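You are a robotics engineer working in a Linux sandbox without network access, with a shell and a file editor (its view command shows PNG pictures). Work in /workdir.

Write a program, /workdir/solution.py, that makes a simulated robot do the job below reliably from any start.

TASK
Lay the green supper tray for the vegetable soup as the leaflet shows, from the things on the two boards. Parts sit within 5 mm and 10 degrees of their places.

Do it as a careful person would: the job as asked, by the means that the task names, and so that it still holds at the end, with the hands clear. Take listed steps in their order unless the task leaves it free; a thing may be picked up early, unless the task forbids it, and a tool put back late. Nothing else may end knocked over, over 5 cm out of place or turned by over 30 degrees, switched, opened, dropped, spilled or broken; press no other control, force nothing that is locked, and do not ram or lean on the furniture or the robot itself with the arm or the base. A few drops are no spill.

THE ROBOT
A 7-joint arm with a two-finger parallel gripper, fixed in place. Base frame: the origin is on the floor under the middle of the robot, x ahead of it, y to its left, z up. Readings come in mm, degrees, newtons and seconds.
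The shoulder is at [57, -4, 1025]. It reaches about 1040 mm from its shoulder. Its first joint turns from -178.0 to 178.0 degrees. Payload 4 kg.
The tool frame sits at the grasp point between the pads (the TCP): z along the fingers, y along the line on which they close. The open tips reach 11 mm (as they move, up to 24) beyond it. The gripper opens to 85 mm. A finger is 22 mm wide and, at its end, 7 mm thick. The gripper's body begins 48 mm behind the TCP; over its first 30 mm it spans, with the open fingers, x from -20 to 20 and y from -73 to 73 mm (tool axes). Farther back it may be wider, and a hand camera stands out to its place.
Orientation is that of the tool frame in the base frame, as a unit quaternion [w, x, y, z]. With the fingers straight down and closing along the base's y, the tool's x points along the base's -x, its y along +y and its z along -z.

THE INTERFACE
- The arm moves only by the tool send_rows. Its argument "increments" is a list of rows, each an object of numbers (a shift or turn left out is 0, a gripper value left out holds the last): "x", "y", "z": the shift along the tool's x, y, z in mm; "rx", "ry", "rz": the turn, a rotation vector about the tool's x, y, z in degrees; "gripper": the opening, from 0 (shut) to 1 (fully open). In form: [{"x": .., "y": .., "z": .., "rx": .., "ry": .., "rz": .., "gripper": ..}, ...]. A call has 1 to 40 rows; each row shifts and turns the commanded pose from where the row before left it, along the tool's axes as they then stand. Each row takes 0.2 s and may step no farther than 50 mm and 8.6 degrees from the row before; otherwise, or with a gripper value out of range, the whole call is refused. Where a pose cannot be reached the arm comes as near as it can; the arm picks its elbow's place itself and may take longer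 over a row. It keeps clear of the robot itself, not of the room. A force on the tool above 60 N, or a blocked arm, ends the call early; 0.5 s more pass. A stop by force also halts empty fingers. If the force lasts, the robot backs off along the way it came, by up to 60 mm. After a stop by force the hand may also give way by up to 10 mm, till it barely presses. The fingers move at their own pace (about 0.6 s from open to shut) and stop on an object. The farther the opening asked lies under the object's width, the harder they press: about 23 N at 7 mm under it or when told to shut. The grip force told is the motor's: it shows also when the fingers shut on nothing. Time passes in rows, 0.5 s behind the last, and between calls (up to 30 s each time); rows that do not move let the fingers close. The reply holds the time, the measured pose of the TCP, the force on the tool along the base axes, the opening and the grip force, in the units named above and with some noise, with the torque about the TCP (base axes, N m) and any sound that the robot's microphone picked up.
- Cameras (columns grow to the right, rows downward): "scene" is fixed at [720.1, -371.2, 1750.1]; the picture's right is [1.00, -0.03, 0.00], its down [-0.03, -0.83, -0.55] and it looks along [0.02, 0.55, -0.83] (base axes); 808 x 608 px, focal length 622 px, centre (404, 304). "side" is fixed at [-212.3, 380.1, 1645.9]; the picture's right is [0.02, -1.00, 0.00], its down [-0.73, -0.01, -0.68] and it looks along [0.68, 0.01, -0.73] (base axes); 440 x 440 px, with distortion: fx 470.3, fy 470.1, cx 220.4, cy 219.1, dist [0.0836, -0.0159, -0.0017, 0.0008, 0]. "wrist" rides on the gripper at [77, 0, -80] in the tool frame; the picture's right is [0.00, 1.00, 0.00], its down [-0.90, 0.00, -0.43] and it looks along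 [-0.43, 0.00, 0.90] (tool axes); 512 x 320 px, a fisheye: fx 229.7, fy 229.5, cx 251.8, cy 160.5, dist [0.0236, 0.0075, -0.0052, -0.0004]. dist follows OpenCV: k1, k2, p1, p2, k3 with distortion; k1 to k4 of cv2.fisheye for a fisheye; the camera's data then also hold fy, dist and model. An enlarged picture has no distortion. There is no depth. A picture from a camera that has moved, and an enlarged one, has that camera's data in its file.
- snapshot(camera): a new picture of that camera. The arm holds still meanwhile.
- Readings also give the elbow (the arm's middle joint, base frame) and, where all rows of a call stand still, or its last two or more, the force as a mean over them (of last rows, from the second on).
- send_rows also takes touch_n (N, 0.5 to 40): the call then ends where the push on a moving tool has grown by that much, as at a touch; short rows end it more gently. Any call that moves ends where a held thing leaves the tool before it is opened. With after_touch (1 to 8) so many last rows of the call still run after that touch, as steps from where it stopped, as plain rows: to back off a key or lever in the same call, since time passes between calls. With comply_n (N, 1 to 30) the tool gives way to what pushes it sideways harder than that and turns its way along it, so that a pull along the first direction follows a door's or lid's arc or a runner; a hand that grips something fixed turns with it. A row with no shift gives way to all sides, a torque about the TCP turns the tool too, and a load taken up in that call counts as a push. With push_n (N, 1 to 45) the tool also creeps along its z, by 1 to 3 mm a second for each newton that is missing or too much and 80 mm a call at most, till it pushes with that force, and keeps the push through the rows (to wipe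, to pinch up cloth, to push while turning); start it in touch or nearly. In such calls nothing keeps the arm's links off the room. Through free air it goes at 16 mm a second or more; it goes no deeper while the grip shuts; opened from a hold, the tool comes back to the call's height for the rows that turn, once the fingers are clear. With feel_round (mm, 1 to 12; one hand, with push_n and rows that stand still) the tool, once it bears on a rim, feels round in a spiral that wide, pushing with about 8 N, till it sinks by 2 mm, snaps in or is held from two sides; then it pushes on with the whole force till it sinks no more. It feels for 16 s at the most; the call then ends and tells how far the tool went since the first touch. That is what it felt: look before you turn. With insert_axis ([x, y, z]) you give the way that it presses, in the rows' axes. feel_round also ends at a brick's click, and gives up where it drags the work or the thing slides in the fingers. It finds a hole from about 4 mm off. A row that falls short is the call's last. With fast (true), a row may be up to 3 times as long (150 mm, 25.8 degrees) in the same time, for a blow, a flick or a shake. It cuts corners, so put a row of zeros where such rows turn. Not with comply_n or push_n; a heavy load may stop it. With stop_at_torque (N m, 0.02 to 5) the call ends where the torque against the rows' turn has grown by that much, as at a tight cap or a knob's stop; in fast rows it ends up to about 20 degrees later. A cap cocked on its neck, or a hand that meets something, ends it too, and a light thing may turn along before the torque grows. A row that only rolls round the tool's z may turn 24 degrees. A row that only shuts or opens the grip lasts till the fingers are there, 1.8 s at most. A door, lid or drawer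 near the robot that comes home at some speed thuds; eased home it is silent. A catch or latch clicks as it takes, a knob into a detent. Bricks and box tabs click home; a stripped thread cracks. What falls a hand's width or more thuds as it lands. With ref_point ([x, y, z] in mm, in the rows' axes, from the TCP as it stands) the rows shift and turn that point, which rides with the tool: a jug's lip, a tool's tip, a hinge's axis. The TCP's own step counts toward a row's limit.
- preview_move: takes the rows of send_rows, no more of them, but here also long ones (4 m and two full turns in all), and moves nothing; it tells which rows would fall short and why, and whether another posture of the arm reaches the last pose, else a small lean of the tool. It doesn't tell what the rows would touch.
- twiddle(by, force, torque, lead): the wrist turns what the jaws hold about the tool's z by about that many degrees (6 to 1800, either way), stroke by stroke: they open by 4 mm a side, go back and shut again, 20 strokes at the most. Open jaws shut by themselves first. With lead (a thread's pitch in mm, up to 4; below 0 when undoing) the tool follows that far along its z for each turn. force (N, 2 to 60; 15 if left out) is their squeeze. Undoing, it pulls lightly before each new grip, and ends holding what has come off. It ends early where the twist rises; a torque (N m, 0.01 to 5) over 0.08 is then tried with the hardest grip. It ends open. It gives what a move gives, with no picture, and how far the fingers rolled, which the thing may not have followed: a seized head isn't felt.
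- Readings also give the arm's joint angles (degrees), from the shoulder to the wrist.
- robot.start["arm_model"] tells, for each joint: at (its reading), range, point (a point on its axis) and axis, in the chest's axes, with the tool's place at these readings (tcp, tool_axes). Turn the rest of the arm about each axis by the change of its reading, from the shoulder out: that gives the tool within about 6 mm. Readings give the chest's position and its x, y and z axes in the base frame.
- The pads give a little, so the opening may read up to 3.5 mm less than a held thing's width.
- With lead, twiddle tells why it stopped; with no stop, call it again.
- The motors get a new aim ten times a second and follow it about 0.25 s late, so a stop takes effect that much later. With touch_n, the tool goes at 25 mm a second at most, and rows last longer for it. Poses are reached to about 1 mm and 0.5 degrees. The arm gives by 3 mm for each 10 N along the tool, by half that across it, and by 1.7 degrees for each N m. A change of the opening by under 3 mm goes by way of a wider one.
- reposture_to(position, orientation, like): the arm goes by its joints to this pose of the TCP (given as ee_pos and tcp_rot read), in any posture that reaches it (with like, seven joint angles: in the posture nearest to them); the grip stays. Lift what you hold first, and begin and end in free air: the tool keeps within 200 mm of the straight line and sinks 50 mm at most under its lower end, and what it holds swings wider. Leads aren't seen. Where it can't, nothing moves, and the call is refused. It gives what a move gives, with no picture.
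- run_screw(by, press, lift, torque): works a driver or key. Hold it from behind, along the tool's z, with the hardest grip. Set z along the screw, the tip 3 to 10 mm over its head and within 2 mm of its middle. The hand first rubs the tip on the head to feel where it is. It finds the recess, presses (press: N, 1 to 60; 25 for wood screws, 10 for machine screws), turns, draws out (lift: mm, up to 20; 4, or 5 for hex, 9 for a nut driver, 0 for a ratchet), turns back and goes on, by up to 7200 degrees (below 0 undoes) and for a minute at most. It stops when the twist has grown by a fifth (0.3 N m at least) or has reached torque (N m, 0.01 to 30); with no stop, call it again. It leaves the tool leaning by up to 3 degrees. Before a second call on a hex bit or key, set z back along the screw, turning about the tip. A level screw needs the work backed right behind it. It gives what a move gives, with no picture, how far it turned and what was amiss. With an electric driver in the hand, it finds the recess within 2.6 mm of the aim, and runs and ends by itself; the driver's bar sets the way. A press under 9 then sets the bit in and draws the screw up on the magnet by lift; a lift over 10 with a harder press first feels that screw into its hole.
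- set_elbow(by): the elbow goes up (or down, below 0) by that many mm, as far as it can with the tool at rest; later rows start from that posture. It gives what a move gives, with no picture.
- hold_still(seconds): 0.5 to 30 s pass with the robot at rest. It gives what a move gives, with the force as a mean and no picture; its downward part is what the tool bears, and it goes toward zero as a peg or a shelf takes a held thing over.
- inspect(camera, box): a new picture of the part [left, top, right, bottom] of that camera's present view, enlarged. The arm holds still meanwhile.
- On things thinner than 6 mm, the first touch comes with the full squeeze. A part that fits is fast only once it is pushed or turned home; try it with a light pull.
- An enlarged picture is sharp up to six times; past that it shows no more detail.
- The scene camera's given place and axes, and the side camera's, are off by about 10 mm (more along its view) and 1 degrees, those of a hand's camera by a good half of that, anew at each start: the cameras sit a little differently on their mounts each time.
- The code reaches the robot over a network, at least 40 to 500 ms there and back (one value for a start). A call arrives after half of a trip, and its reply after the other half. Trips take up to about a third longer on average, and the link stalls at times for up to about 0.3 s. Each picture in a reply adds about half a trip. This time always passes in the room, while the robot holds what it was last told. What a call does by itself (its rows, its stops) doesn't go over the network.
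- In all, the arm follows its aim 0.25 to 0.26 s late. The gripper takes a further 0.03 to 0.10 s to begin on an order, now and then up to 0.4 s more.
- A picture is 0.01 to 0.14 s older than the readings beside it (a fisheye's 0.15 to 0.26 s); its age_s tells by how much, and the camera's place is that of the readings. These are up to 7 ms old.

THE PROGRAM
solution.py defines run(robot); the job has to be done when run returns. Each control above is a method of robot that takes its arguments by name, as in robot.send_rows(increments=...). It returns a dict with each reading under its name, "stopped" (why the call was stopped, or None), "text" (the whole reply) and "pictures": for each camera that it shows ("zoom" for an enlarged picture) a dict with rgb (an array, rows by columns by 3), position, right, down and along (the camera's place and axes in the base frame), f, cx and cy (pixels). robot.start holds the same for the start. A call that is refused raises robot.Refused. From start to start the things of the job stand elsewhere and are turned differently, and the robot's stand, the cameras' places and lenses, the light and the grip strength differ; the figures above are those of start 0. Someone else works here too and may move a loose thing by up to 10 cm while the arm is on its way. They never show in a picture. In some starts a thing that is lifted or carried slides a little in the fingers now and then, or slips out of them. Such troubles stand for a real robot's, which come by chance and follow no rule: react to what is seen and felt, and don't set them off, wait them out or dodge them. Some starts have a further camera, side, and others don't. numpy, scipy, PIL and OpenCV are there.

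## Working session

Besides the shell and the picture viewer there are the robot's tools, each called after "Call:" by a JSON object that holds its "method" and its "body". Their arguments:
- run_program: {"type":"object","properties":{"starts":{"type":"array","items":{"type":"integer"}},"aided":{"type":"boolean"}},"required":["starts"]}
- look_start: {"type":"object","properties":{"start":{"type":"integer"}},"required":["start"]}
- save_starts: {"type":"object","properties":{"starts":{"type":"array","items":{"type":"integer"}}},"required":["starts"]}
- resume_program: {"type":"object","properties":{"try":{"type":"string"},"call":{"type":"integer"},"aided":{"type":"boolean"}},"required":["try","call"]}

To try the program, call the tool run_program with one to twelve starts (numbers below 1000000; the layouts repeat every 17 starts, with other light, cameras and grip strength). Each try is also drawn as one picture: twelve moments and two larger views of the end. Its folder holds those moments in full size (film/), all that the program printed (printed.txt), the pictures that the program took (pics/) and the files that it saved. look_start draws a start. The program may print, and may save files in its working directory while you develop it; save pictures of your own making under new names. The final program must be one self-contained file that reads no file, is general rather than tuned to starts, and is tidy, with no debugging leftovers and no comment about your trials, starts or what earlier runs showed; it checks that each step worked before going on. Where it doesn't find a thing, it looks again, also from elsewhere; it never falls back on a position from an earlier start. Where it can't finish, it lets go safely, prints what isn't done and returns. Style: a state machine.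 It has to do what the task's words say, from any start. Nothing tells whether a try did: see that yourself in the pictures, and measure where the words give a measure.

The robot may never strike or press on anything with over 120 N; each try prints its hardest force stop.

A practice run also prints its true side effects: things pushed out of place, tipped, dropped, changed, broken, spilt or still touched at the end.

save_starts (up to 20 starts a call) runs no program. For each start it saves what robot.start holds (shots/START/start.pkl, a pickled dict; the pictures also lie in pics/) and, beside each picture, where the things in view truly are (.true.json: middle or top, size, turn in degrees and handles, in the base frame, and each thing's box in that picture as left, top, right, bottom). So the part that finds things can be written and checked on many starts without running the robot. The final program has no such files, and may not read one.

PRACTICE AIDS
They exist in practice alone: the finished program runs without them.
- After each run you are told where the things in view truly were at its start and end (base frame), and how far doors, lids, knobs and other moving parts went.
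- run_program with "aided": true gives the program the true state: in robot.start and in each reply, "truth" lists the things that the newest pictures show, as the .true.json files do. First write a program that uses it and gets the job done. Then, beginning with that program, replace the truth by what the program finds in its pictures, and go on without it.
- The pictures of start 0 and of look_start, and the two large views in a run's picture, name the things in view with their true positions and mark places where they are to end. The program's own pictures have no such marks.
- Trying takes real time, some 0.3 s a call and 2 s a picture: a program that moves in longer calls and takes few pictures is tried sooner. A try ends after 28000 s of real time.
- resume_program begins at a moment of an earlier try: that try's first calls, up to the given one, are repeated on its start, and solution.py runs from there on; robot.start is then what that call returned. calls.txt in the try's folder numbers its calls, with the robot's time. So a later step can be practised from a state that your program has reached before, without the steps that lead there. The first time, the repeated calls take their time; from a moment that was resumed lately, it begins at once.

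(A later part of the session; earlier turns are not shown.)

Call:
{"method": "run_program", "body": {"starts": [308,309,310,311]}}

```text
start 308: the program ran to its end; ended at 1194 s after 491 calls; force stops 0; side effects: none; picture: runs/037_start308/film.png
truly, at the start (base frame, mm): green supper tray middle [534.0, 337.0, 738.0], turned -47.0 degrees; cruet block middle [795.0, 136.0, 752.0], turned -48.0 degrees; olive oil cruet middle [683.0, 149.0, 797.0], turned -48.0 degrees; salt pot middle [631.0, 103.0, 769.0], turned -48.0 degrees; pepper pot middle [730.0, 97.0, 769.0], turned -48.0 degrees; almond oil cruet middle [678.0, 51.0, 797.0], turned -48.0 degrees; yellow saucer middle [251.0, 651.0, 749.0], turned -42.0 degrees; yellow bowl middle [361.0, 554.0, 766.0], turned -42.0 degrees; toast rack middle [288.0, 474.0, 754.0], turned 48.0 degrees; toast half middle [749.0, -44.0, 768.0], turned -48.0 degrees; toast half middle [776.0, -20.0, 768.0], turned -48.0 degrees; toast half middle [803.0, 4.0, 768.0], turned -48.0 degrees; yellow spoon middle [190.0, 560.0, 750.0], turned -42.0 degrees; beech board middle [279.0, 574.0, 734.0], turned -42.0 degrees; soup spoon middle [638.0, 557.0, 768.0], turned -48.0 degrees; soup bowl middle [618.0, 575.0, 758.0], turned -45.0 degrees
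truly, at the end (base frame, mm): green supper tray middle [534.0, 337.0, 738.0], turned -47.0 degrees; cruet block middle [583.0, 382.0, 747.0], turned -47.0 degrees; olive oil cruet middle [534.0, 436.0, 798.0], turned -48.0 degrees; salt pot middle [567.0, 399.0, 770.0], turned -46.0 degrees; pepper pot middle [601.0, 365.0, 770.0], turned -47.0 degrees; almond oil cruet middle [633.0, 328.0, 798.0], turned -47.0 degrees; yellow saucer middle [454.0, 374.0, 744.0], turned -48.0 degrees; yellow bowl middle [455.0, 376.0, 765.0], turned -90.0 degrees; toast rack middle [579.0, 244.0, 749.0], turned -46.0 degrees; toast half middle [561.0, 227.0, 769.0], turned -47.0 degrees; toast half middle [598.0, 262.0, 769.0], turned -46.0 degrees; toast half middle [579.0, 244.0, 769.0], turned -46.0 degrees; yellow spoon middle [518.0, 303.0, 745.0], turned -138.0 degrees; beech board middle [760.0, 71.0, 742.0], turned -48.0 degrees; bread plate middle [728.0, 467.0, 749.0], turned -45.0 degrees; bread slice middle [746.0, 473.0, 769.0]
bowl: it is no longer where it was
bowl: it slipped out of the fingers
The tray is laid.

start 309: the program ran to its end; ended at 1150 s after 440 calls; force stops 0; side effects: none; picture: runs/037_start309/film.png
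truly, at the start (base frame, mm): green supper tray middle [552.0, 319.0, 738.0], turned -46.0 degrees; cruet block middle [787.0, 130.0, 752.0], turned -44.0 degrees; olive oil cruet middle [673.0, 135.0, 797.0], turned -44.0 degrees; salt pot middle [625.0, 84.0, 769.0], turned -44.0 degrees; pepper pot middle [724.0, 86.0, 769.0], turned -44.0 degrees; almond oil cruet middle [675.0, 36.0, 797.0], turned -44.0 degrees; yellow saucer middle [269.0, 634.0, 749.0], turned -46.0 degrees; yellow bowl middle [373.0, 530.0, 766.0], turned -46.0 degrees; toast rack middle [295.0, 455.0, 754.0], turned 44.0 degrees; toast half middle [754.0, -53.0, 768.0], turned -44.0 degrees; toast half middle [779.0, -27.0, 768.0], turned -44.0 degrees; toast half middle [804.0, -1.0, 768.0], turned -44.0 degrees; yellow spoon middle [203.0, 547.0, 750.0], turned -46.0 degrees; beech board middle [756.0, 62.0, 742.0], turned -44.0 degrees
truly, at the end (base frame, mm): green supper tray middle [552.0, 319.0, 738.0], turned -46.0 degrees; cruet block middle [600.0, 365.0, 747.0], turned -46.0 degrees; olive oil cruet middle [550.0, 417.0, 798.0], turned -44.0 degrees; salt pot middle [584.0, 382.0, 770.0], turned -45.0 degrees; pepper pot middle [617.0, 348.0, 770.0], turned -46.0 degrees; almond oil cruet middle [652.0, 313.0, 798.0], turned -46.0 degrees; yellow saucer middle [471.0, 359.0, 744.0], turned -48.0 degrees; yellow bowl middle [471.0, 359.0, 765.0], turned -46.0 degrees; toast rack middle [597.0, 226.0, 749.0], turned -47.0 degrees; toast half middle [597.0, 228.0, 769.0], turned -46.0 degrees; toast half middle [615.0, 245.0, 769.0], turned -47.0 degrees; toast half middle [579.0, 210.0, 769.0], turned -47.0 degrees; yellow spoon middle [534.0, 285.0, 745.0], turned -136.0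 degrees; beech board middle [757.0, 63.0, 742.0], turned -44.0 degrees; bread plate middle [728.0, 468.0, 749.0], turned -45.0 degrees; bread slice middle [746.0, 473.0, 769.0]
The tray is laid.

start 310: the program ran to its end; ended at 1353 s after 529 calls; force stops 0; side effects: none; picture: runs/037_start310/film.png
truly, at the start (base frame, mm): green supper tray middle [498.0, 299.0, 738.0], turned -45.0 degrees; cruet block middle [816.0, 140.0, 752.0], turned -47.0 degrees; olive oil cruet middle [704.0, 151.0, 797.0], turned -47.0 degrees; salt pot middle [652.0, 104.0, 769.0], turned -47.0 degrees; pepper pot middle [751.0, 100.0, 769.0], turned -47.0 degrees; almond oil cruet middle [700.0, 52.0, 797.0], turned -47.0 degrees; yellow saucer middle [253.0, 666.0, 749.0], turned -49.0 degrees; yellow bowl middle [351.0, 556.0, 766.0], turned -49.0 degrees; toast rack middle [269.0, 486.0, 754.0], turned 41.0 degrees; toast half middle [772.0, -41.0, 768.0], turned -47.0 degrees; toast half middle [799.0, -17.0, 768.0], turned -47.0 degrees; toast half middle [825.0, 8.0, 768.0], turned -47.0 degrees; yellow spoon middle [182.0, 583.0, 750.0], turned -49.0 degrees; soup spoon middle [638.0, 557.0, 768.0], turned -48.0 degrees; soup bowl middle [618.0, 575.0, 758.0], turned -45.0 degrees; beech board middle [271.0, 587.0, 734.0], turned -49.0 degrees
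truly, at the end (base frame, mm): green supper tray middle [498.0, 299.0, 738.0], turned -45.0 degrees; cruet block middle [545.0, 347.0, 747.0], turned -45.0 degrees; olive oil cruet middle [494.0, 398.0, 798.0], turned -44.0 degrees; salt pot middle [529.0, 364.0, 770.0], turned -45.0 degrees; pepper pot middle [564.0, 330.0, 770.0], turned -45.0 degrees; almond oil cruet middle [598.0, 295.0, 798.0], turned -45.0 degrees; yellow saucer middle [416.0, 336.0, 744.0], turned -47.0 degrees; yellow bowl middle [418.0, 337.0, 765.0], turned -45.0 degrees; toast rack middle [546.0, 208.0, 749.0], turned -45.0 degrees; toast half middle [529.0, 190.0, 769.0], turned -45.0 degrees; toast half middle [565.0, 226.0, 769.0], turned -45.0 degrees; toast half middle [547.0, 209.0, 769.0], turned -45.0 degrees; yellow spoon middle [481.0, 264.0, 745.0], turned -135.0 degrees; beech board middle [782.0, 74.0, 742.0], turned -47.0 degrees; bread plate middle [728.0, 468.0, 749.0], turned -45.0 degrees; bread slice middle [746.0, 473.0, 769.0]
spoon: it slipped out of the fingers
The tray is laid.

start 311: the program ran to its end; ended at 1130 s after 471 calls; force stops 0; side effects: none; picture: runs/037_start311/film.png
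truly, at the start (base frame, mm): green supper tray middle [540.0, 299.0, 738.0], turned -37.0 degrees; cruet block middle [809.0, 131.0, 752.0], turned -44.0 degrees; olive oil cruet middle [695.0, 137.0, 797.0], turned -44.0 degrees; salt pot middle [646.0, 87.0, 769.0], turned -44.0 degrees; pepper pot middle [745.0, 88.0, 769.0], turned -44.0 degrees; almond oil cruet middle [696.0, 38.0, 797.0], turned -44.0 degrees; yellow saucer middle [254.0, 644.0, 749.0], turned -38.0 degrees; yellow bowl middle [371.0, 555.0, 766.0], turned -38.0 degrees; toast rack middle [305.0, 470.0, 754.0], turned 52.0 degrees; toast half middle [774.0, -52.0, 768.0], turned -44.0 degrees; toast half middle [799.0, -26.0, 768.0], turned -44.0 degrees; toast half middle [824.0, 0.0, 768.0], turned -44.0 degrees; yellow spoon middle [201.0, 549.0, 750.0], turned -38.0 degrees; beech board middle [288.0, 570.0, 734.0], turned -38.0 degrees
truly, at the end (base frame, mm): green supper tray middle [540.0, 299.0, 738.0], turned -37.0 degrees; cruet block middle [580.0, 352.0, 747.0], turned -37.0 degrees; olive oil cruet middle [522.0, 396.0, 798.0], turned -37.0 degrees; salt pot middle [562.0, 367.0, 770.0], turned -36.0 degrees; pepper pot middle [600.0, 338.0, 770.0], turned -37.0 degrees; almond oil cruet middle [639.0, 308.0, 798.0], turned -37.0 degrees; yellow saucer middle [455.0, 324.0, 744.0], turned -37.0 degrees; yellow bowl middle [455.0, 324.0, 765.0], turned -37.0 degrees; toast rack middle [600.0, 215.0, 749.0], turned -37.0 degrees; toast half middle [584.0, 196.0, 769.0], turned -37.0 degrees; toast half middle [600.0, 216.0, 769.0], turned -37.0 degrees; toast half middle [616.0, 236.0, 769.0], turned -37.0 degrees; yellow spoon middle [529.0, 262.0, 745.0], turned -127.0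 degrees; beech board middle [777.0, 64.0, 742.0], turned -44.0 degrees; bread plate middle [728.0, 468.0, 749.0], turned -45.0 degrees; bread slice middle [746.0, 473.0, 769.0]
cruet block: the fingers met something beside it
The tray is laid.
```

```bash
cd /workdir; cmp solution.py dev/plain_v2.py && echo same; python -m dev.score '534 337 -47 583 382 -47 534 436 567 399 601 365 633 328 454 374 455 376 579 244 -46 561 227 -47 598 262 -46 579 244 -46 518 303 -138' '552 319 -46 600 365 -46 550 417 584 382 617 348 652 313 471 359 471 359 597 226 -47 597 228 -46 615 245 -47 579 210 -47 534 285 -136' '498 299 -45 545 347 -45 494 398 529 364 564 330 598 295 416 336 418 337 546 208 -45 529 190 -45 565 226 -45 547 209 -45 481 264 -135' '540 299 -37 580 352 -37 522 396 562 367 600 338 639 308 455 324 455 324 600 215 -37 584 196 -37 600 216 -37 616 236 -37 529 262 -127'; ls runs/037_start308 runs/037_start310
```

```text
same
max 2.6 mm 1 deg | block 0.5 olive 1.2 salt 1.2 pepper 2.0 almond 1.1 saucer 2.6 bowl 0.4 rack 1.0 t1 1.6 t2 1.0 t3 1.4 spoon 2.5
max 2.3 mm 1 deg | block 0.3 olive 1.1 salt 1.0 pepper 0.5 almond 1.5 saucer 2.3 bowl 2.3 rack 1.3 t1 0.7 t2 1.1 t3 1.0 spoon 1.2
max 2.2 mm 0 deg | block 1.0 olive 0.7 salt 1.4 pepper 2.2 almond 1.5 saucer 1.6 bowl 1.4 rack 0.8 t1 1.8 t2 2.1 t3 1.7 spoon 0.5
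max 1.2 mm 0 deg | block 0.1 olive 0.3 salt 1.2 pepper 0.9 almond 0.7 saucer 0.2 bowl 0.2 rack 0.7 t1 1.0 t2 0.8 t3 1.2 spoon 1.1
runs/037_start308:
calls.txt
film
film.png
pics
printed.txt
solution.py

runs/037_start310:
calls.txt
film
film.png
pics
printed.txt
solution.py
```

View /workdir/runs/037_start308/film.png

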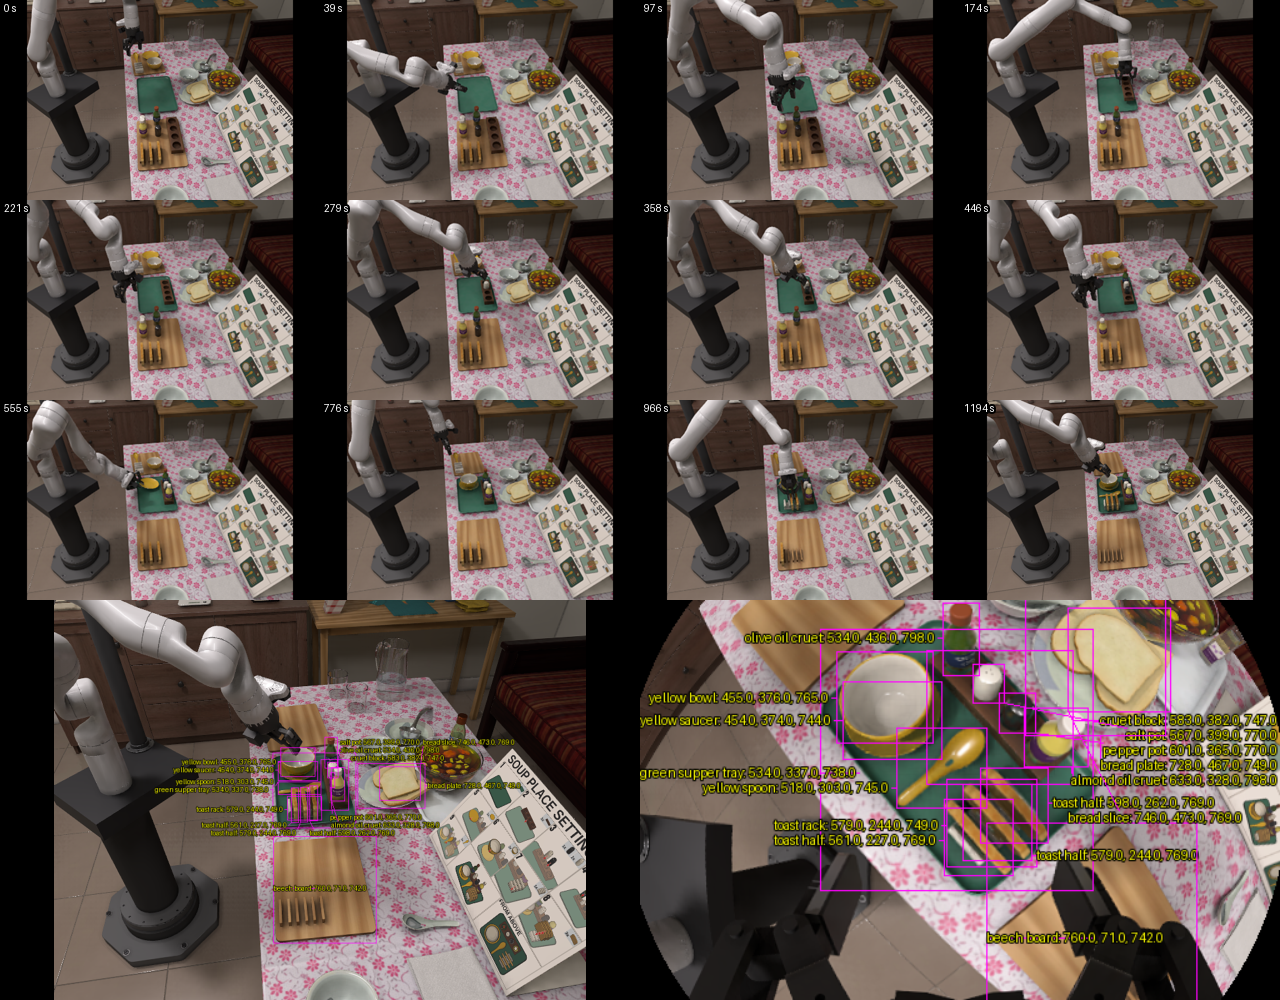

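View /workdir/runs/037_start310/film.png

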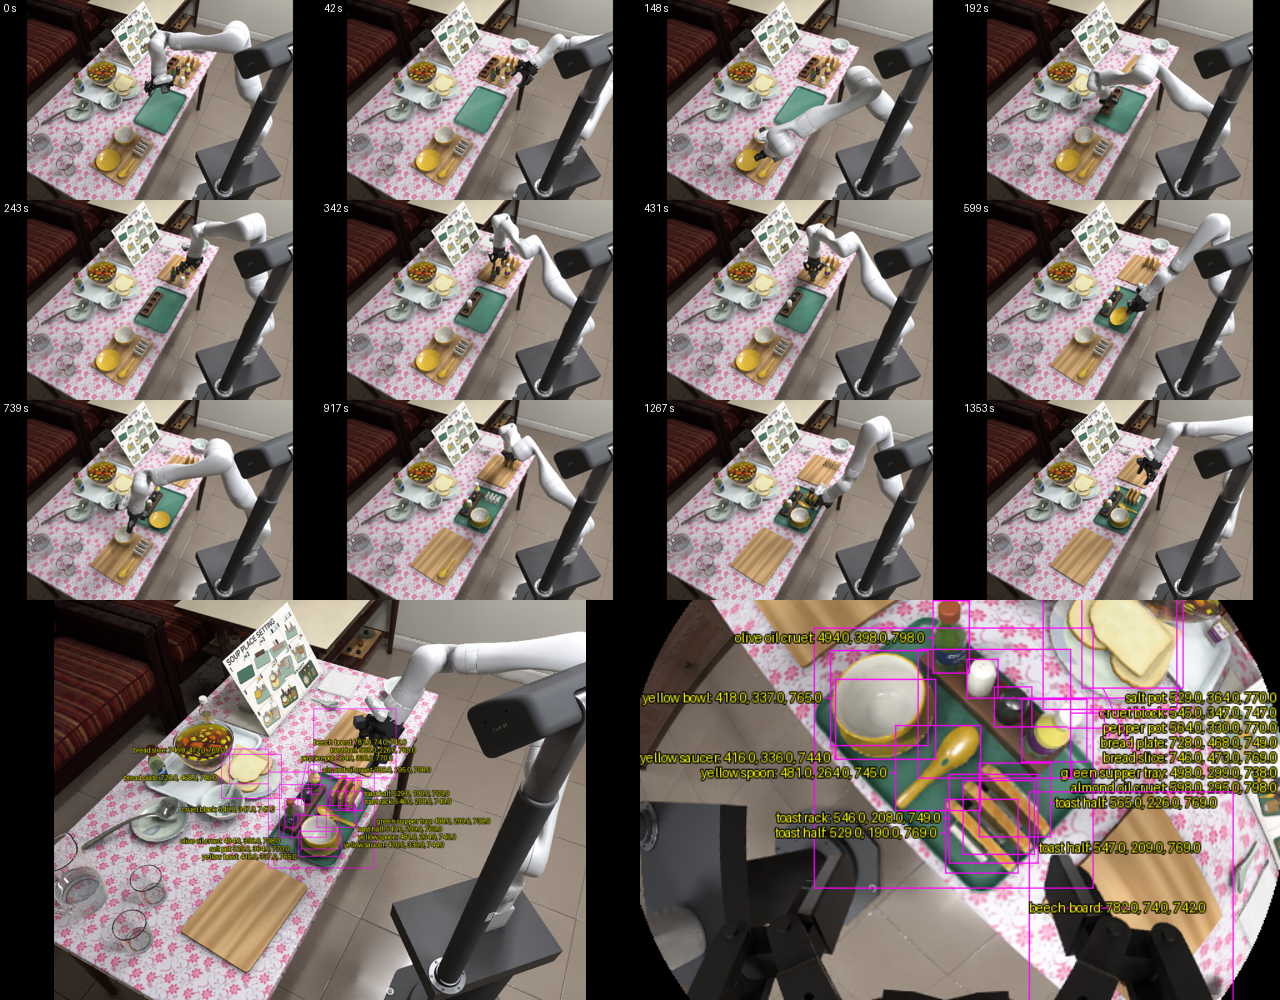

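```bash
cd /workdir; awk '$4=="inspect"{n++; if($2>1020) printf "%d@%d ", n,$2}' runs/037_start310/calls.txt; echo; awk '$4=="inspect"{n++; if($2>100 && $2<260) printf "%d@%d ", n,$2}' runs/037_start311/calls.txt; echo; awk '$2>135 && $2<200' runs/037_start311/calls.txt | awk '{printf "%s:%s ", $2,substr($4,1,4)}'
```

```text
103@1042 104@1047 105@1055 106@1072 107@1081 108@1087 109@1090 110@1099 111@1120 112@1125 113@1133 114@1154 115@1163 116@1172 117@1186 118@1189 119@1195 120@1203 121@1217 122@1223 123@1231 124@1239 125@1253 126@1257 127@1267 128@1267 129@1293 130@1298 131@1306 132@1318 133@1323 134@1331 
14@101 15@108 16@146 17@155 18@169 19@173 20@178 21@186 22@202 23@207 24@211 25@220 26@241 27@246 28@253 
139.1:send 146.3:send 146.3:insp 149.7:prev 150.7:send 155.5:send 155.6:insp 157.6:send 158.6:send 160.4:send 161.2:send 163.2:send 164.1:send 169.3:send 169.3:insp 173.6:send 173.7:insp 178.4:send 178.5:insp 186.0:send 186.1:insp 193.6:prev 194.6:send 
```

```bash
cd /workdir; python -m dev.raw runs/037_start311 16 17 18 19 20 22 23 24
```

```text
(no output)
```

View /workdir/pics/a.png

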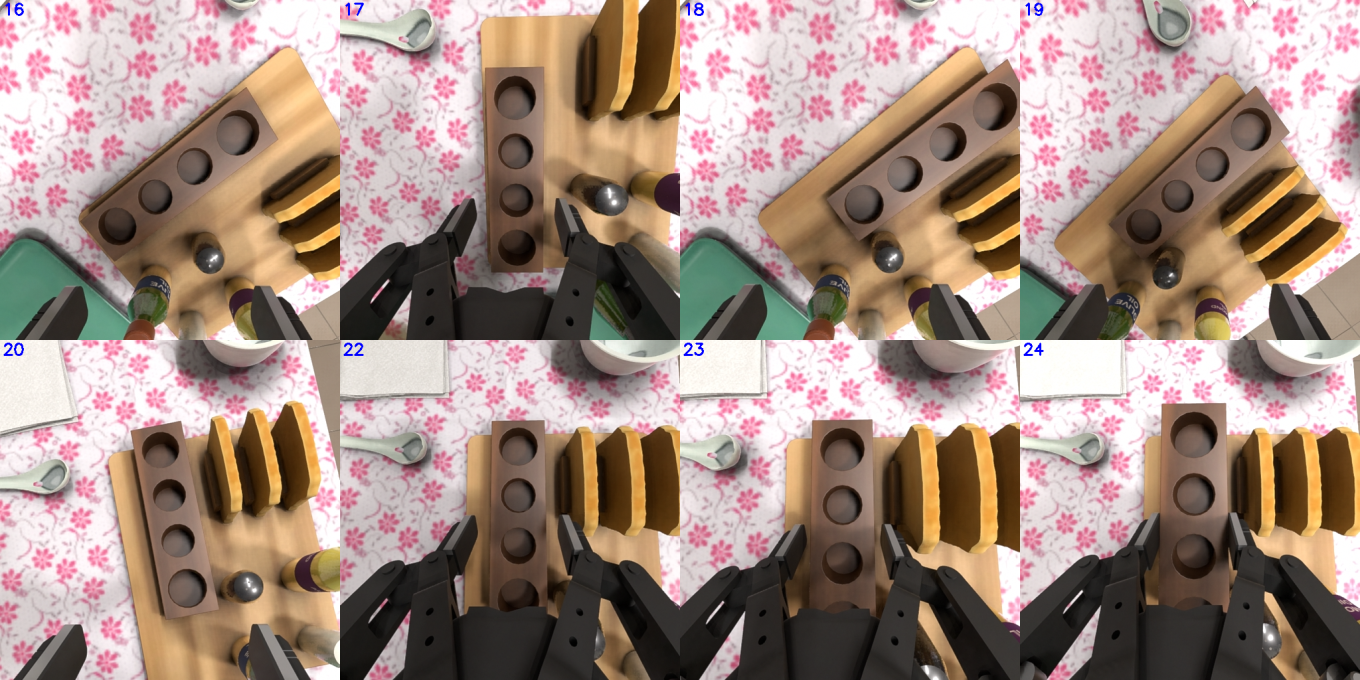

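Call:
{"method": "run_program", "body": {"starts": [312,313,314]}}

```text
start 312: the program ran to its end; ended at 1134 s after 482 calls; force stops 0; side effects: none; picture: runs/038_start312/film.png
truly, at the start (base frame, mm): green supper tray middle [529.0, 310.0, 738.0], turned -41.0 degrees; cruet block middle [822.0, 139.0, 752.0], turned -48.0 degrees; olive oil cruet middle [710.0, 151.0, 797.0], turned -48.0 degrees; salt pot middle [658.0, 104.0, 769.0], turned -48.0 degrees; pepper pot middle [757.0, 100.0, 769.0], turned -48.0 degrees; almond oil cruet middle [705.0, 52.0, 797.0], turned -48.0 degrees; yellow saucer middle [233.0, 641.0, 749.0], turned -45.0 degrees; yellow bowl middle [338.0, 539.0, 766.0], turned -45.0 degrees; toast rack middle [261.0, 462.0, 754.0], turned 45.0 degrees; toast half middle [777.0, -42.0, 768.0], turned -48.0 degrees; toast half middle [803.0, -17.0, 768.0], turned -48.0 degrees; toast half middle [830.0, 7.0, 768.0], turned -48.0 degrees; yellow spoon middle [167.0, 554.0, 750.0], turned -45.0 degrees; beech board middle [787.0, 73.0, 742.0], turned -48.0 degrees
truly, at the end (base frame, mm): green supper tray middle [529.0, 310.0, 738.0], turned -41.0 degrees; cruet block middle [571.0, 359.0, 747.0], turned -41.0 degrees; olive oil cruet middle [518.0, 407.0, 798.0], turned -40.0 degrees; salt pot middle [554.0, 374.0, 770.0], turned -42.0 degrees; pepper pot middle [589.0, 343.0, 770.0], turned -41.0 degrees; almond oil cruet middle [627.0, 312.0, 798.0], turned -41.0 degrees; yellow saucer middle [445.0, 340.0, 744.0], turned -42.0 degrees; yellow bowl middle [446.0, 342.0, 765.0], turned -41.0 degrees; toast rack middle [582.0, 222.0, 749.0], turned -42.0 degrees; toast half middle [566.0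, 203.0, 769.0], turned -42.0 degrees; toast half middle [583.0, 222.0, 769.0], turned -42.0 degrees; toast half middle [600.0, 241.0, 769.0], turned -42.0 degrees; yellow spoon middle [514.0, 274.0, 745.0], turned -131.0 degrees; beech board middle [788.0, 74.0, 742.0], turned -48.0 degrees; bread plate middle [728.0, 468.0, 749.0], turned -45.0 degrees; bread slice middle [746.0, 473.0, 769.0]
The tray is laid.

start 313: the program ran to its end; ended at 1228 s after 467 calls; force stops 0; side effects: none; picture: runs/038_start313/film.png
truly, at the start (base frame, mm): green supper tray middle [517.0, 325.0, 738.0], turned -40.0 degrees; cruet block middle [807.0, 155.0, 752.0], turned -47.0 degrees; olive oil cruet middle [694.0, 166.0, 797.0], turned -47.0 degrees; salt pot middle [643.0, 119.0, 769.0], turned -47.0 degrees; pepper pot middle [742.0, 115.0, 769.0], turned -47.0 degrees; almond oil cruet middle [691.0, 67.0, 797.0], turned -47.0 degrees; yellow saucer middle [248.0, 647.0, 749.0], turned -50.0 degrees; yellow bowl middle [345.0, 536.0, 766.0], turned -50.0 degrees; toast rack middle [262.0, 466.0, 754.0], turned 40.0 degrees; toast half middle [763.0, -26.0, 768.0], turned -47.0 degrees; toast half middle [790.0, -2.0, 768.0], turned -47.0 degrees; toast half middle [816.0, 23.0, 768.0], turned -47.0 degrees; yellow spoon middle [176.0, 564.0, 750.0], turned -50.0 degrees; beech board middle [266.0, 567.0, 734.0], turned -50.0 degrees
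truly, at the end (base frame, mm): green supper tray middle [517.0, 324.0, 738.0], turned -40.0 degrees; cruet block middle [559.0, 375.0, 747.0], turned -40.0 degrees; olive oil cruet middle [504.0, 421.0, 798.0], turned -40.0 degrees; salt pot middle [542.0, 390.0, 770.0], turned -40.0 degrees; pepper pot middle [579.0, 359.0, 770.0], turned -39.0 degrees; almond oil cruet middle [617.0, 329.0, 798.0], turned -39.0 degrees; yellow saucer middle [433.0, 354.0, 744.0], turned -40.0 degrees; yellow bowl middle [433.0, 355.0, 765.0], turned -40.0 degrees; toast rack middle [571.0, 236.0, 749.0], turned -39.0 degrees; toast half middle [555.0, 218.0, 769.0], turned -39.0 degrees; toast half middle [573.0, 236.0, 769.0], turned -39.0 degrees; toast half middle [588.0, 256.0, 769.0], turned -39.0 degrees; yellow spoon middle [504.0, 287.0, 745.0], turned -130.0 degrees; beech board middle [773.0, 89.0, 742.0], turned -47.0 degrees; bread plate middle [728.0, 468.0, 749.0], turned -45.0 degrees; bread slice middle [746.0, 473.0, 769.0]
The tray is laid.

start 314: the program ran to its end; ended at 1105 s after 465 calls; force stops 0; side effects: none; picture: runs/038_start314/film.png
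truly, at the start (base frame, mm): green supper tray middle [528.0, 301.0, 738.0], turned -41.0 degrees; cruet block middle [801.0, 143.0, 752.0], turned -43.0 degrees; olive oil cruet middle [688.0, 146.0, 797.0], turned -43.0 degrees; salt pot middle [640.0, 94.0, 769.0], turned -43.0 degrees; pepper pot middle [739.0, 98.0, 769.0], turned -43.0 degrees; almond oil cruet middle [691.0, 47.0, 797.0], turned -43.0 degrees; yellow saucer middle [298.0, 651.0, 749.0], turned -45.0 degrees; yellow bowl middle [403.0, 548.0, 766.0], turned -45.0 degrees; toast rack middle [326.0, 472.0, 754.0], turned 45.0 degrees; toast half middle [771.0, -41.0, 768.0], turned -43.0 degrees; toast half middle [795.0, -15.0, 768.0], turned -43.0 degrees; toast half middle [820.0, 12.0, 768.0], turned -43.0 degrees; yellow spoon middle [233.0, 564.0, 750.0], turned -45.0 degrees
truly, at the end (base frame, mm): green supper tray middle [528.0, 301.0, 738.0], turned -41.0 degrees; cruet block middle [572.0, 350.0, 747.0], turned -41.0 degrees; olive oil cruet middle [518.0, 398.0, 798.0], turned -41.0 degrees; salt pot middle [554.0, 365.0, 770.0], turned -41.0 degrees; pepper pot middle [591.0, 335.0, 770.0], turned -42.0 degrees; almond oil cruet middle [628.0, 303.0, 798.0], turned -41.0 degrees; yellow saucer middle [446.0, 331.0, 744.0], turned -41.0 degrees; yellow bowl middle [446.0, 332.0, 765.0], turned -42.0 degrees; toast rack middle [582.0, 213.0, 749.0], turned -41.0 degrees; toast half middle [565.0, 194.0, 769.0], turned -41.0 degrees; toast half middle [598.0, 234.0, 769.0], turned -41.0 degrees; toast half middle [581.0, 214.0, 769.0], turned -41.0 degrees; yellow spoon middle [514.0, 264.0, 745.0], turned -131.0 degrees; beech board middle [772.0, 74.0, 742.0], turned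 -43.0 degrees; bread plate middle [728.0, 468.0, 749.0], turned -45.0 degrees; bread slice middle [746.0, 473.0, 769.0]
bowl: it is no longer where it was
The tray is laid.
```

```bash
cd /workdir; python -m dev.score '529 310 -41 571 359 -41 518 407 554 374 589 343 627 312 445 340 446 342 582 222 -42 566 203 -42 583 222 -42 600 241 -42 514 274 -131' '517 324 -40 559 375 -40 504 421 542 390 579 359 617 329 433 354 433 355 571 236 -39 555 218 -39 573 236 -39 588 256 -39 504 287 -130' '528 301 -41 572 350 -41 518 398 554 365 591 335 628 303 446 331 446 332 582 213 -41 565 194 -41 598 234 -41 581 214 -41 514 264 -131'
```

```text
max 2.3 mm 1 deg | block 2.0 olive 1.2 salt 2.0 pepper 2.3 almond 0.8 saucer 1.5 bowl 1.1 rack 0.6 t1 0.3 t2 0.7 t3 1.1 spoon 0.7
max 1.7 mm 1 deg | block 0.7 olive 0.9 salt 0.7 pepper 1.0 almond 1.7 saucer 0.8 bowl 1.7 rack 1.7 t1 0.6 t2 1.7 t3 1.0 spoon 1.0
max 2.0 mm 0 deg | block 1.2 olive 1.8 salt 2.0 pepper 1.3 almond 1.3 saucer 1.2 bowl 0.8 rack 0.7 t1 0.3 t2 0.7 t3 1.3 spoon 0.7
```

Call:
{"method": "run_program", "body": {"starts": [315,316]}}

```text
start 315: the program ran to its end; ended at 1316 s after 484 calls; force stops 0; side effects: none; picture: runs/039_start315/film.png
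truly, at the start (base frame, mm): green supper tray middle [525.0, 308.0, 738.0], turned -46.0 degrees; cruet block middle [800.0, 149.0, 752.0], turned -45.0 degrees; olive oil cruet middle [687.0, 155.0, 797.0], turned -45.0 degrees; salt pot middle [638.0, 105.0, 769.0], turned -45.0 degrees; pepper pot middle [737.0, 106.0, 769.0], turned -45.0 degrees; almond oil cruet middle [688.0, 56.0, 797.0], turned -45.0 degrees; yellow saucer middle [292.0, 669.0, 749.0], turned -49.0 degrees; yellow bowl middle [390.0, 559.0, 766.0], turned -49.0 degrees; toast rack middle [309.0, 488.0, 754.0], turned 41.0 degrees; toast half middle [765.0, -34.0, 768.0], turned -45.0 degrees; toast half middle [790.0, -8.0, 768.0], turned -45.0 degrees; toast half middle [815.0, 17.0, 768.0], turned -45.0 degrees; yellow spoon middle [221.0, 585.0, 750.0], turned -49.0 degrees; beech board middle [769.0, 81.0, 742.0], turned -45.0 degrees
truly, at the end (base frame, mm): green supper tray middle [524.0, 308.0, 738.0], turned -46.0 degrees; cruet block middle [572.0, 355.0, 747.0], turned -46.0 degrees; olive oil cruet middle [522.0, 407.0, 798.0], turned -44.0 degrees; salt pot middle [556.0, 372.0, 770.0], turned -46.0 degrees; pepper pot middle [590.0, 338.0, 770.0], turned -46.0 degrees; almond oil cruet middle [623.0, 302.0, 798.0], turned -44.0 degrees; yellow saucer middle [444.0, 347.0, 744.0], turned -46.0 degrees; yellow bowl middle [444.0, 348.0, 765.0], turned -45.0 degrees; toast rack middle [567.0, 215.0, 749.0], turned -46.0 degrees; toast half middle [549.0, 198.0, 769.0], turned -46.0 degrees; toast half middle [587.0, 233.0, 769.0], turned -46.0 degrees; toast half middle [567.0, 216.0, 769.0], turned -46.0 degrees; yellow spoon middle [507.0, 273.0, 745.0], turned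 -136.0 degrees; beech board middle [769.0, 81.0, 742.0], turned -44.0 degrees; bread plate middle [728.0, 468.0, 749.0], turned -45.0 degrees; bread slice middle [746.0, 473.0, 769.0]
toast rack: it slipped out of the fingers
The tray is laid.

start 316: the program ran to its end; ended at 1331 s after 559 calls; force stops 0; side effects: none; picture: runs/039_start316/film.png
truly, at the start (base frame, mm): green supper tray middle [544.0, 303.0, 738.0], turned -47.0 degrees; cruet block middle [789.0, 115.0, 752.0], turned -44.0 degrees; olive oil cruet middle [676.0, 120.0, 797.0], turned -44.0 degrees; salt pot middle [627.0, 69.0, 769.0], turned -44.0 degrees; pepper pot middle [726.0, 71.0, 769.0], turned -44.0 degrees; almond oil cruet middle [678.0, 21.0, 797.0], turned -44.0 degrees; yellow saucer middle [253.0, 637.0, 749.0], turned -41.0 degrees; yellow bowl middle [364.0, 541.0, 766.0], turned -41.0 degrees; toast rack middle [293.0, 460.0, 754.0], turned 49.0 degrees; toast half middle [756.0, -68.0, 768.0], turned -44.0 degrees; toast half middle [781.0, -42.0, 768.0], turned -44.0 degrees; toast half middle [806.0, -16.0, 768.0], turned -44.0 degrees; yellow spoon middle [193.0, 545.0, 750.0], turned -41.0 degrees
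truly, at the end (base frame, mm): green supper tray middle [544.0, 303.0, 738.0], turned -47.0 degrees; cruet block middle [594.0, 348.0, 747.0], turned -47.0 degrees; olive oil cruet middle [545.0, 402.0, 798.0], turned -47.0 degrees; salt pot middle [578.0, 365.0, 770.0], turned -47.0 degrees; pepper pot middle [610.0, 331.0, 770.0], turned -48.0 degrees; almond oil cruet middle [644.0, 294.0, 798.0], turned -47.0 degrees; yellow saucer middle [466.0, 343.0, 744.0], turned -49.0 degrees; yellow bowl middle [466.0, 342.0, 765.0], turned -48.0 degrees; toast rack middle [588.0, 209.0, 749.0], turned -47.0 degrees; toast half middle [588.0, 210.0, 769.0], turned -48.0 degrees; toast half middle [607.0, 227.0, 769.0], turned -48.0 degrees; toast half middle [569.0, 193.0, 769.0], turned -48.0 degrees; yellow spoon middle [526.0, 268.0, 745.0], turned -137.0 degrees; beech board middle [758.0, 47.0, 742.0], turned -44.0 degrees; bread plate middle [728.0, 468.0, 749.0], turned -45.0 degrees; bread slice middle [746.0, 473.0, 769.0]
pepper pot: it stops short of its place
The tray is laid.
```

```bash
cd /workdir; cmp solution.py dev/plain_v2.py && cmp solution.py runs/039_start316/solution.py && echo "same file as tried"; python -m dev.score '524 308 -46 572 355 -46 522 407 556 372 590 338 623 302 444 347 444 348 567 215 -46 549 198 -46 587 233 -46 567 216 -46 507 273 -136' '544 303 -47 594 348 -47 545 402 578 365 610 331 644 294 466 343 466 342 588 209 -47 588 210 -48 607 227 -48 569 193 -48 526 268 -137'; for d in runs/03[5-9]_start3*; do echo "$d: $(tr '\n' ';' < $d/printed.txt)"; done; echo; awk 'length>120' solution.py | wc -l; grep -nE "open\(|pickle|truth|DEV|imwrite|imread|TODO|start [0-9]" solution.py; grep -n "print(" solution.py
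python - <<'E'
import cv2,glob,numpy as np
ims=[]
for d in sorted(glob.glob('/workdir/runs/03[5-9]_start3*')):
    im=cv2.imread(sorted(glob.glob(d+'/pics/*_zoom.png'))[-3]); im=cv2.resize(im,(300,300),interpolation=cv2.INTER_AREA)
    cv2.putText(im,d[-3:],(4,22),0,.8,(255,0,0),2); ims.append(im)
ims+=[np.zeros_like(ims[0])]*(-len(ims)%6)
cv2.imwrite('/workdir/pics/ends.png',np.vstack([np.hstack(ims[k:k+6]) for k in range(0,len(ims),6)]))
E
```

```text
same file as tried
max 2.9 mm 0 deg | block 0.8 olive 0.9 salt 1.0 pepper 1.8 almond 0.6 saucer 1.0 bowl 2.0 rack 2.9 t1 2.3 t2 2.6 t3 1.3 spoon 0.8
max 2.2 mm 1 deg | block 1.4 olive 2.2 salt 2.0 pepper 1.0 almond 1.9 saucer 1.3 bowl 1.2 rack 1.3 t1 0.4 t2 0.3 t3 0.8 spoon 0.4
runs/035_start300: The tray is laid.;
runs/035_start301: The tray is laid.;
runs/035_start302: saucer: nothing bears it at its place;saucer: the fingers met something beside it;The tray is laid.;
runs/035_start303: The tray is laid.;
runs/036_start304: salt pot: it is no longer where it was;salt pot: it is no longer where it was;The tray is laid.;
runs/036_start305: The tray is laid.;
runs/036_start306: The tray is laid.;
runs/036_start307: The tray is laid.;
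runs/037_start308: bowl: it is no longer where it was;bowl: it slipped out of the fingers;The tray is laid.;
runs/037_start309: The tray is laid.;
runs/037_start310: spoon: it slipped out of the fingers;The tray is laid.;
runs/037_start311: cruet block: the fingers met something beside it;The tray is laid.;
runs/038_start312: The tray is laid.;
runs/038_start313: The tray is laid.;
runs/038_start314: bowl: it is no longer where it was;The tray is laid.;
runs/039_start315: toast rack: it slipped out of the fingers;The tray is laid.;
runs/039_start316: pepper pot: it stops short of its place;The tray is laid.;

0
1632:                print(f'{name}: {trouble}')
1843:        print('Not done: ' + ', '.join(self.todo) + '.' if self.todo else 'The tray is laid.')
```

View /workdir/pics/ends.png

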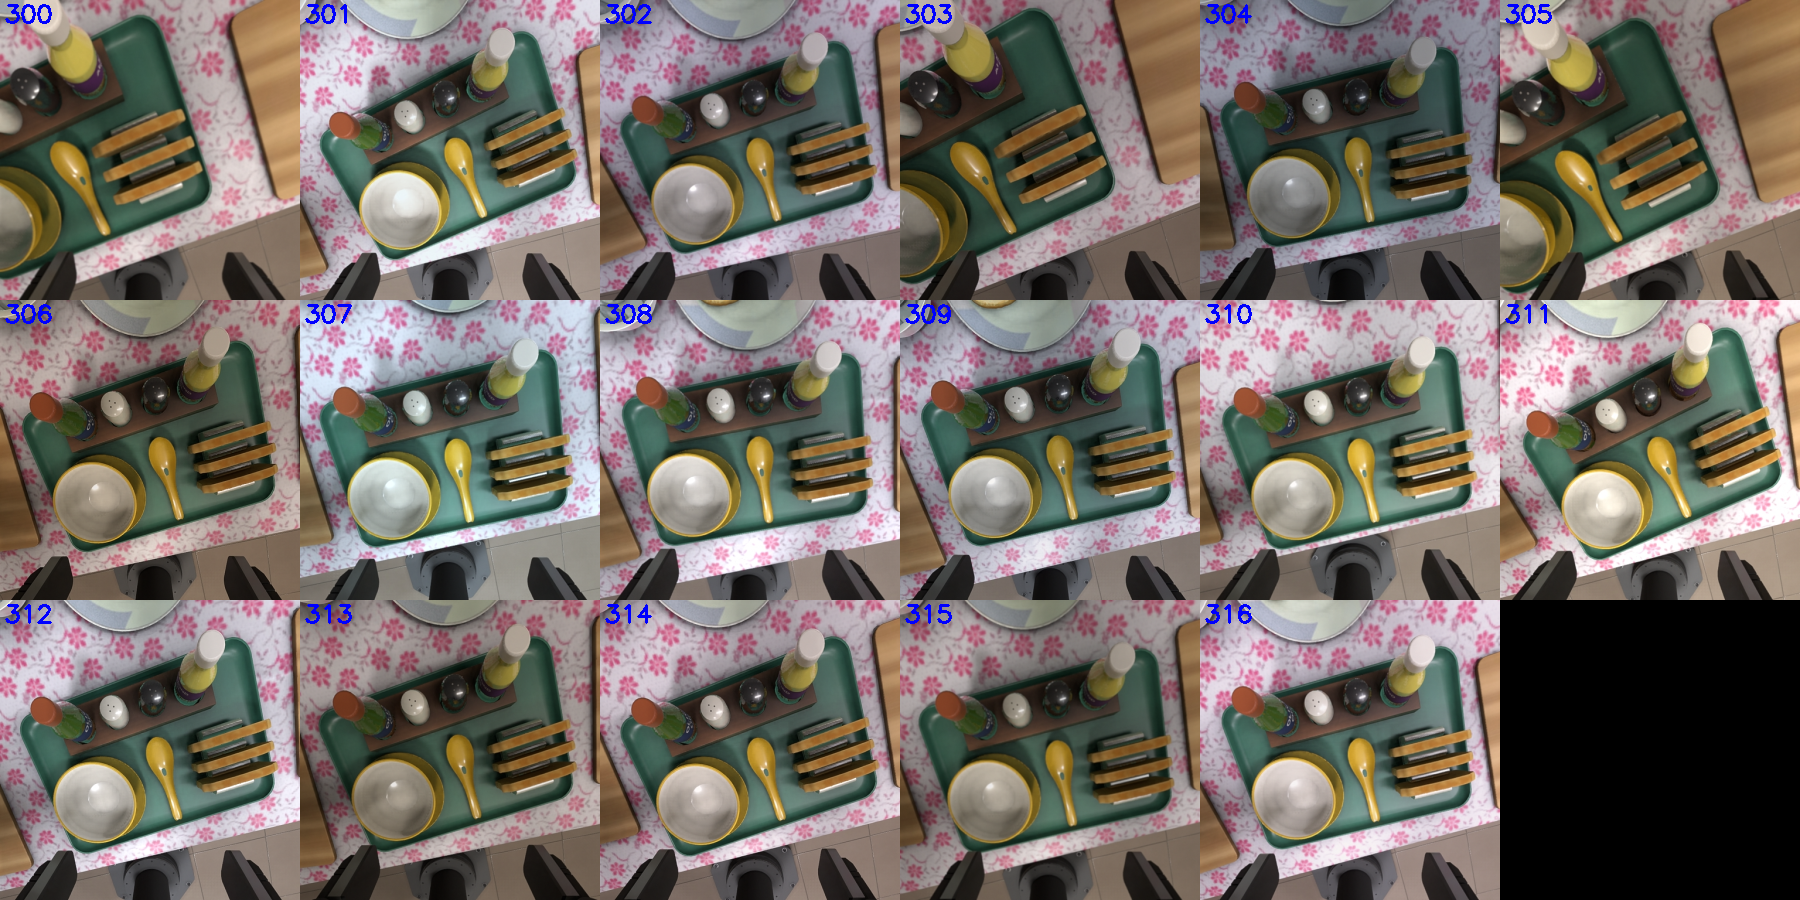

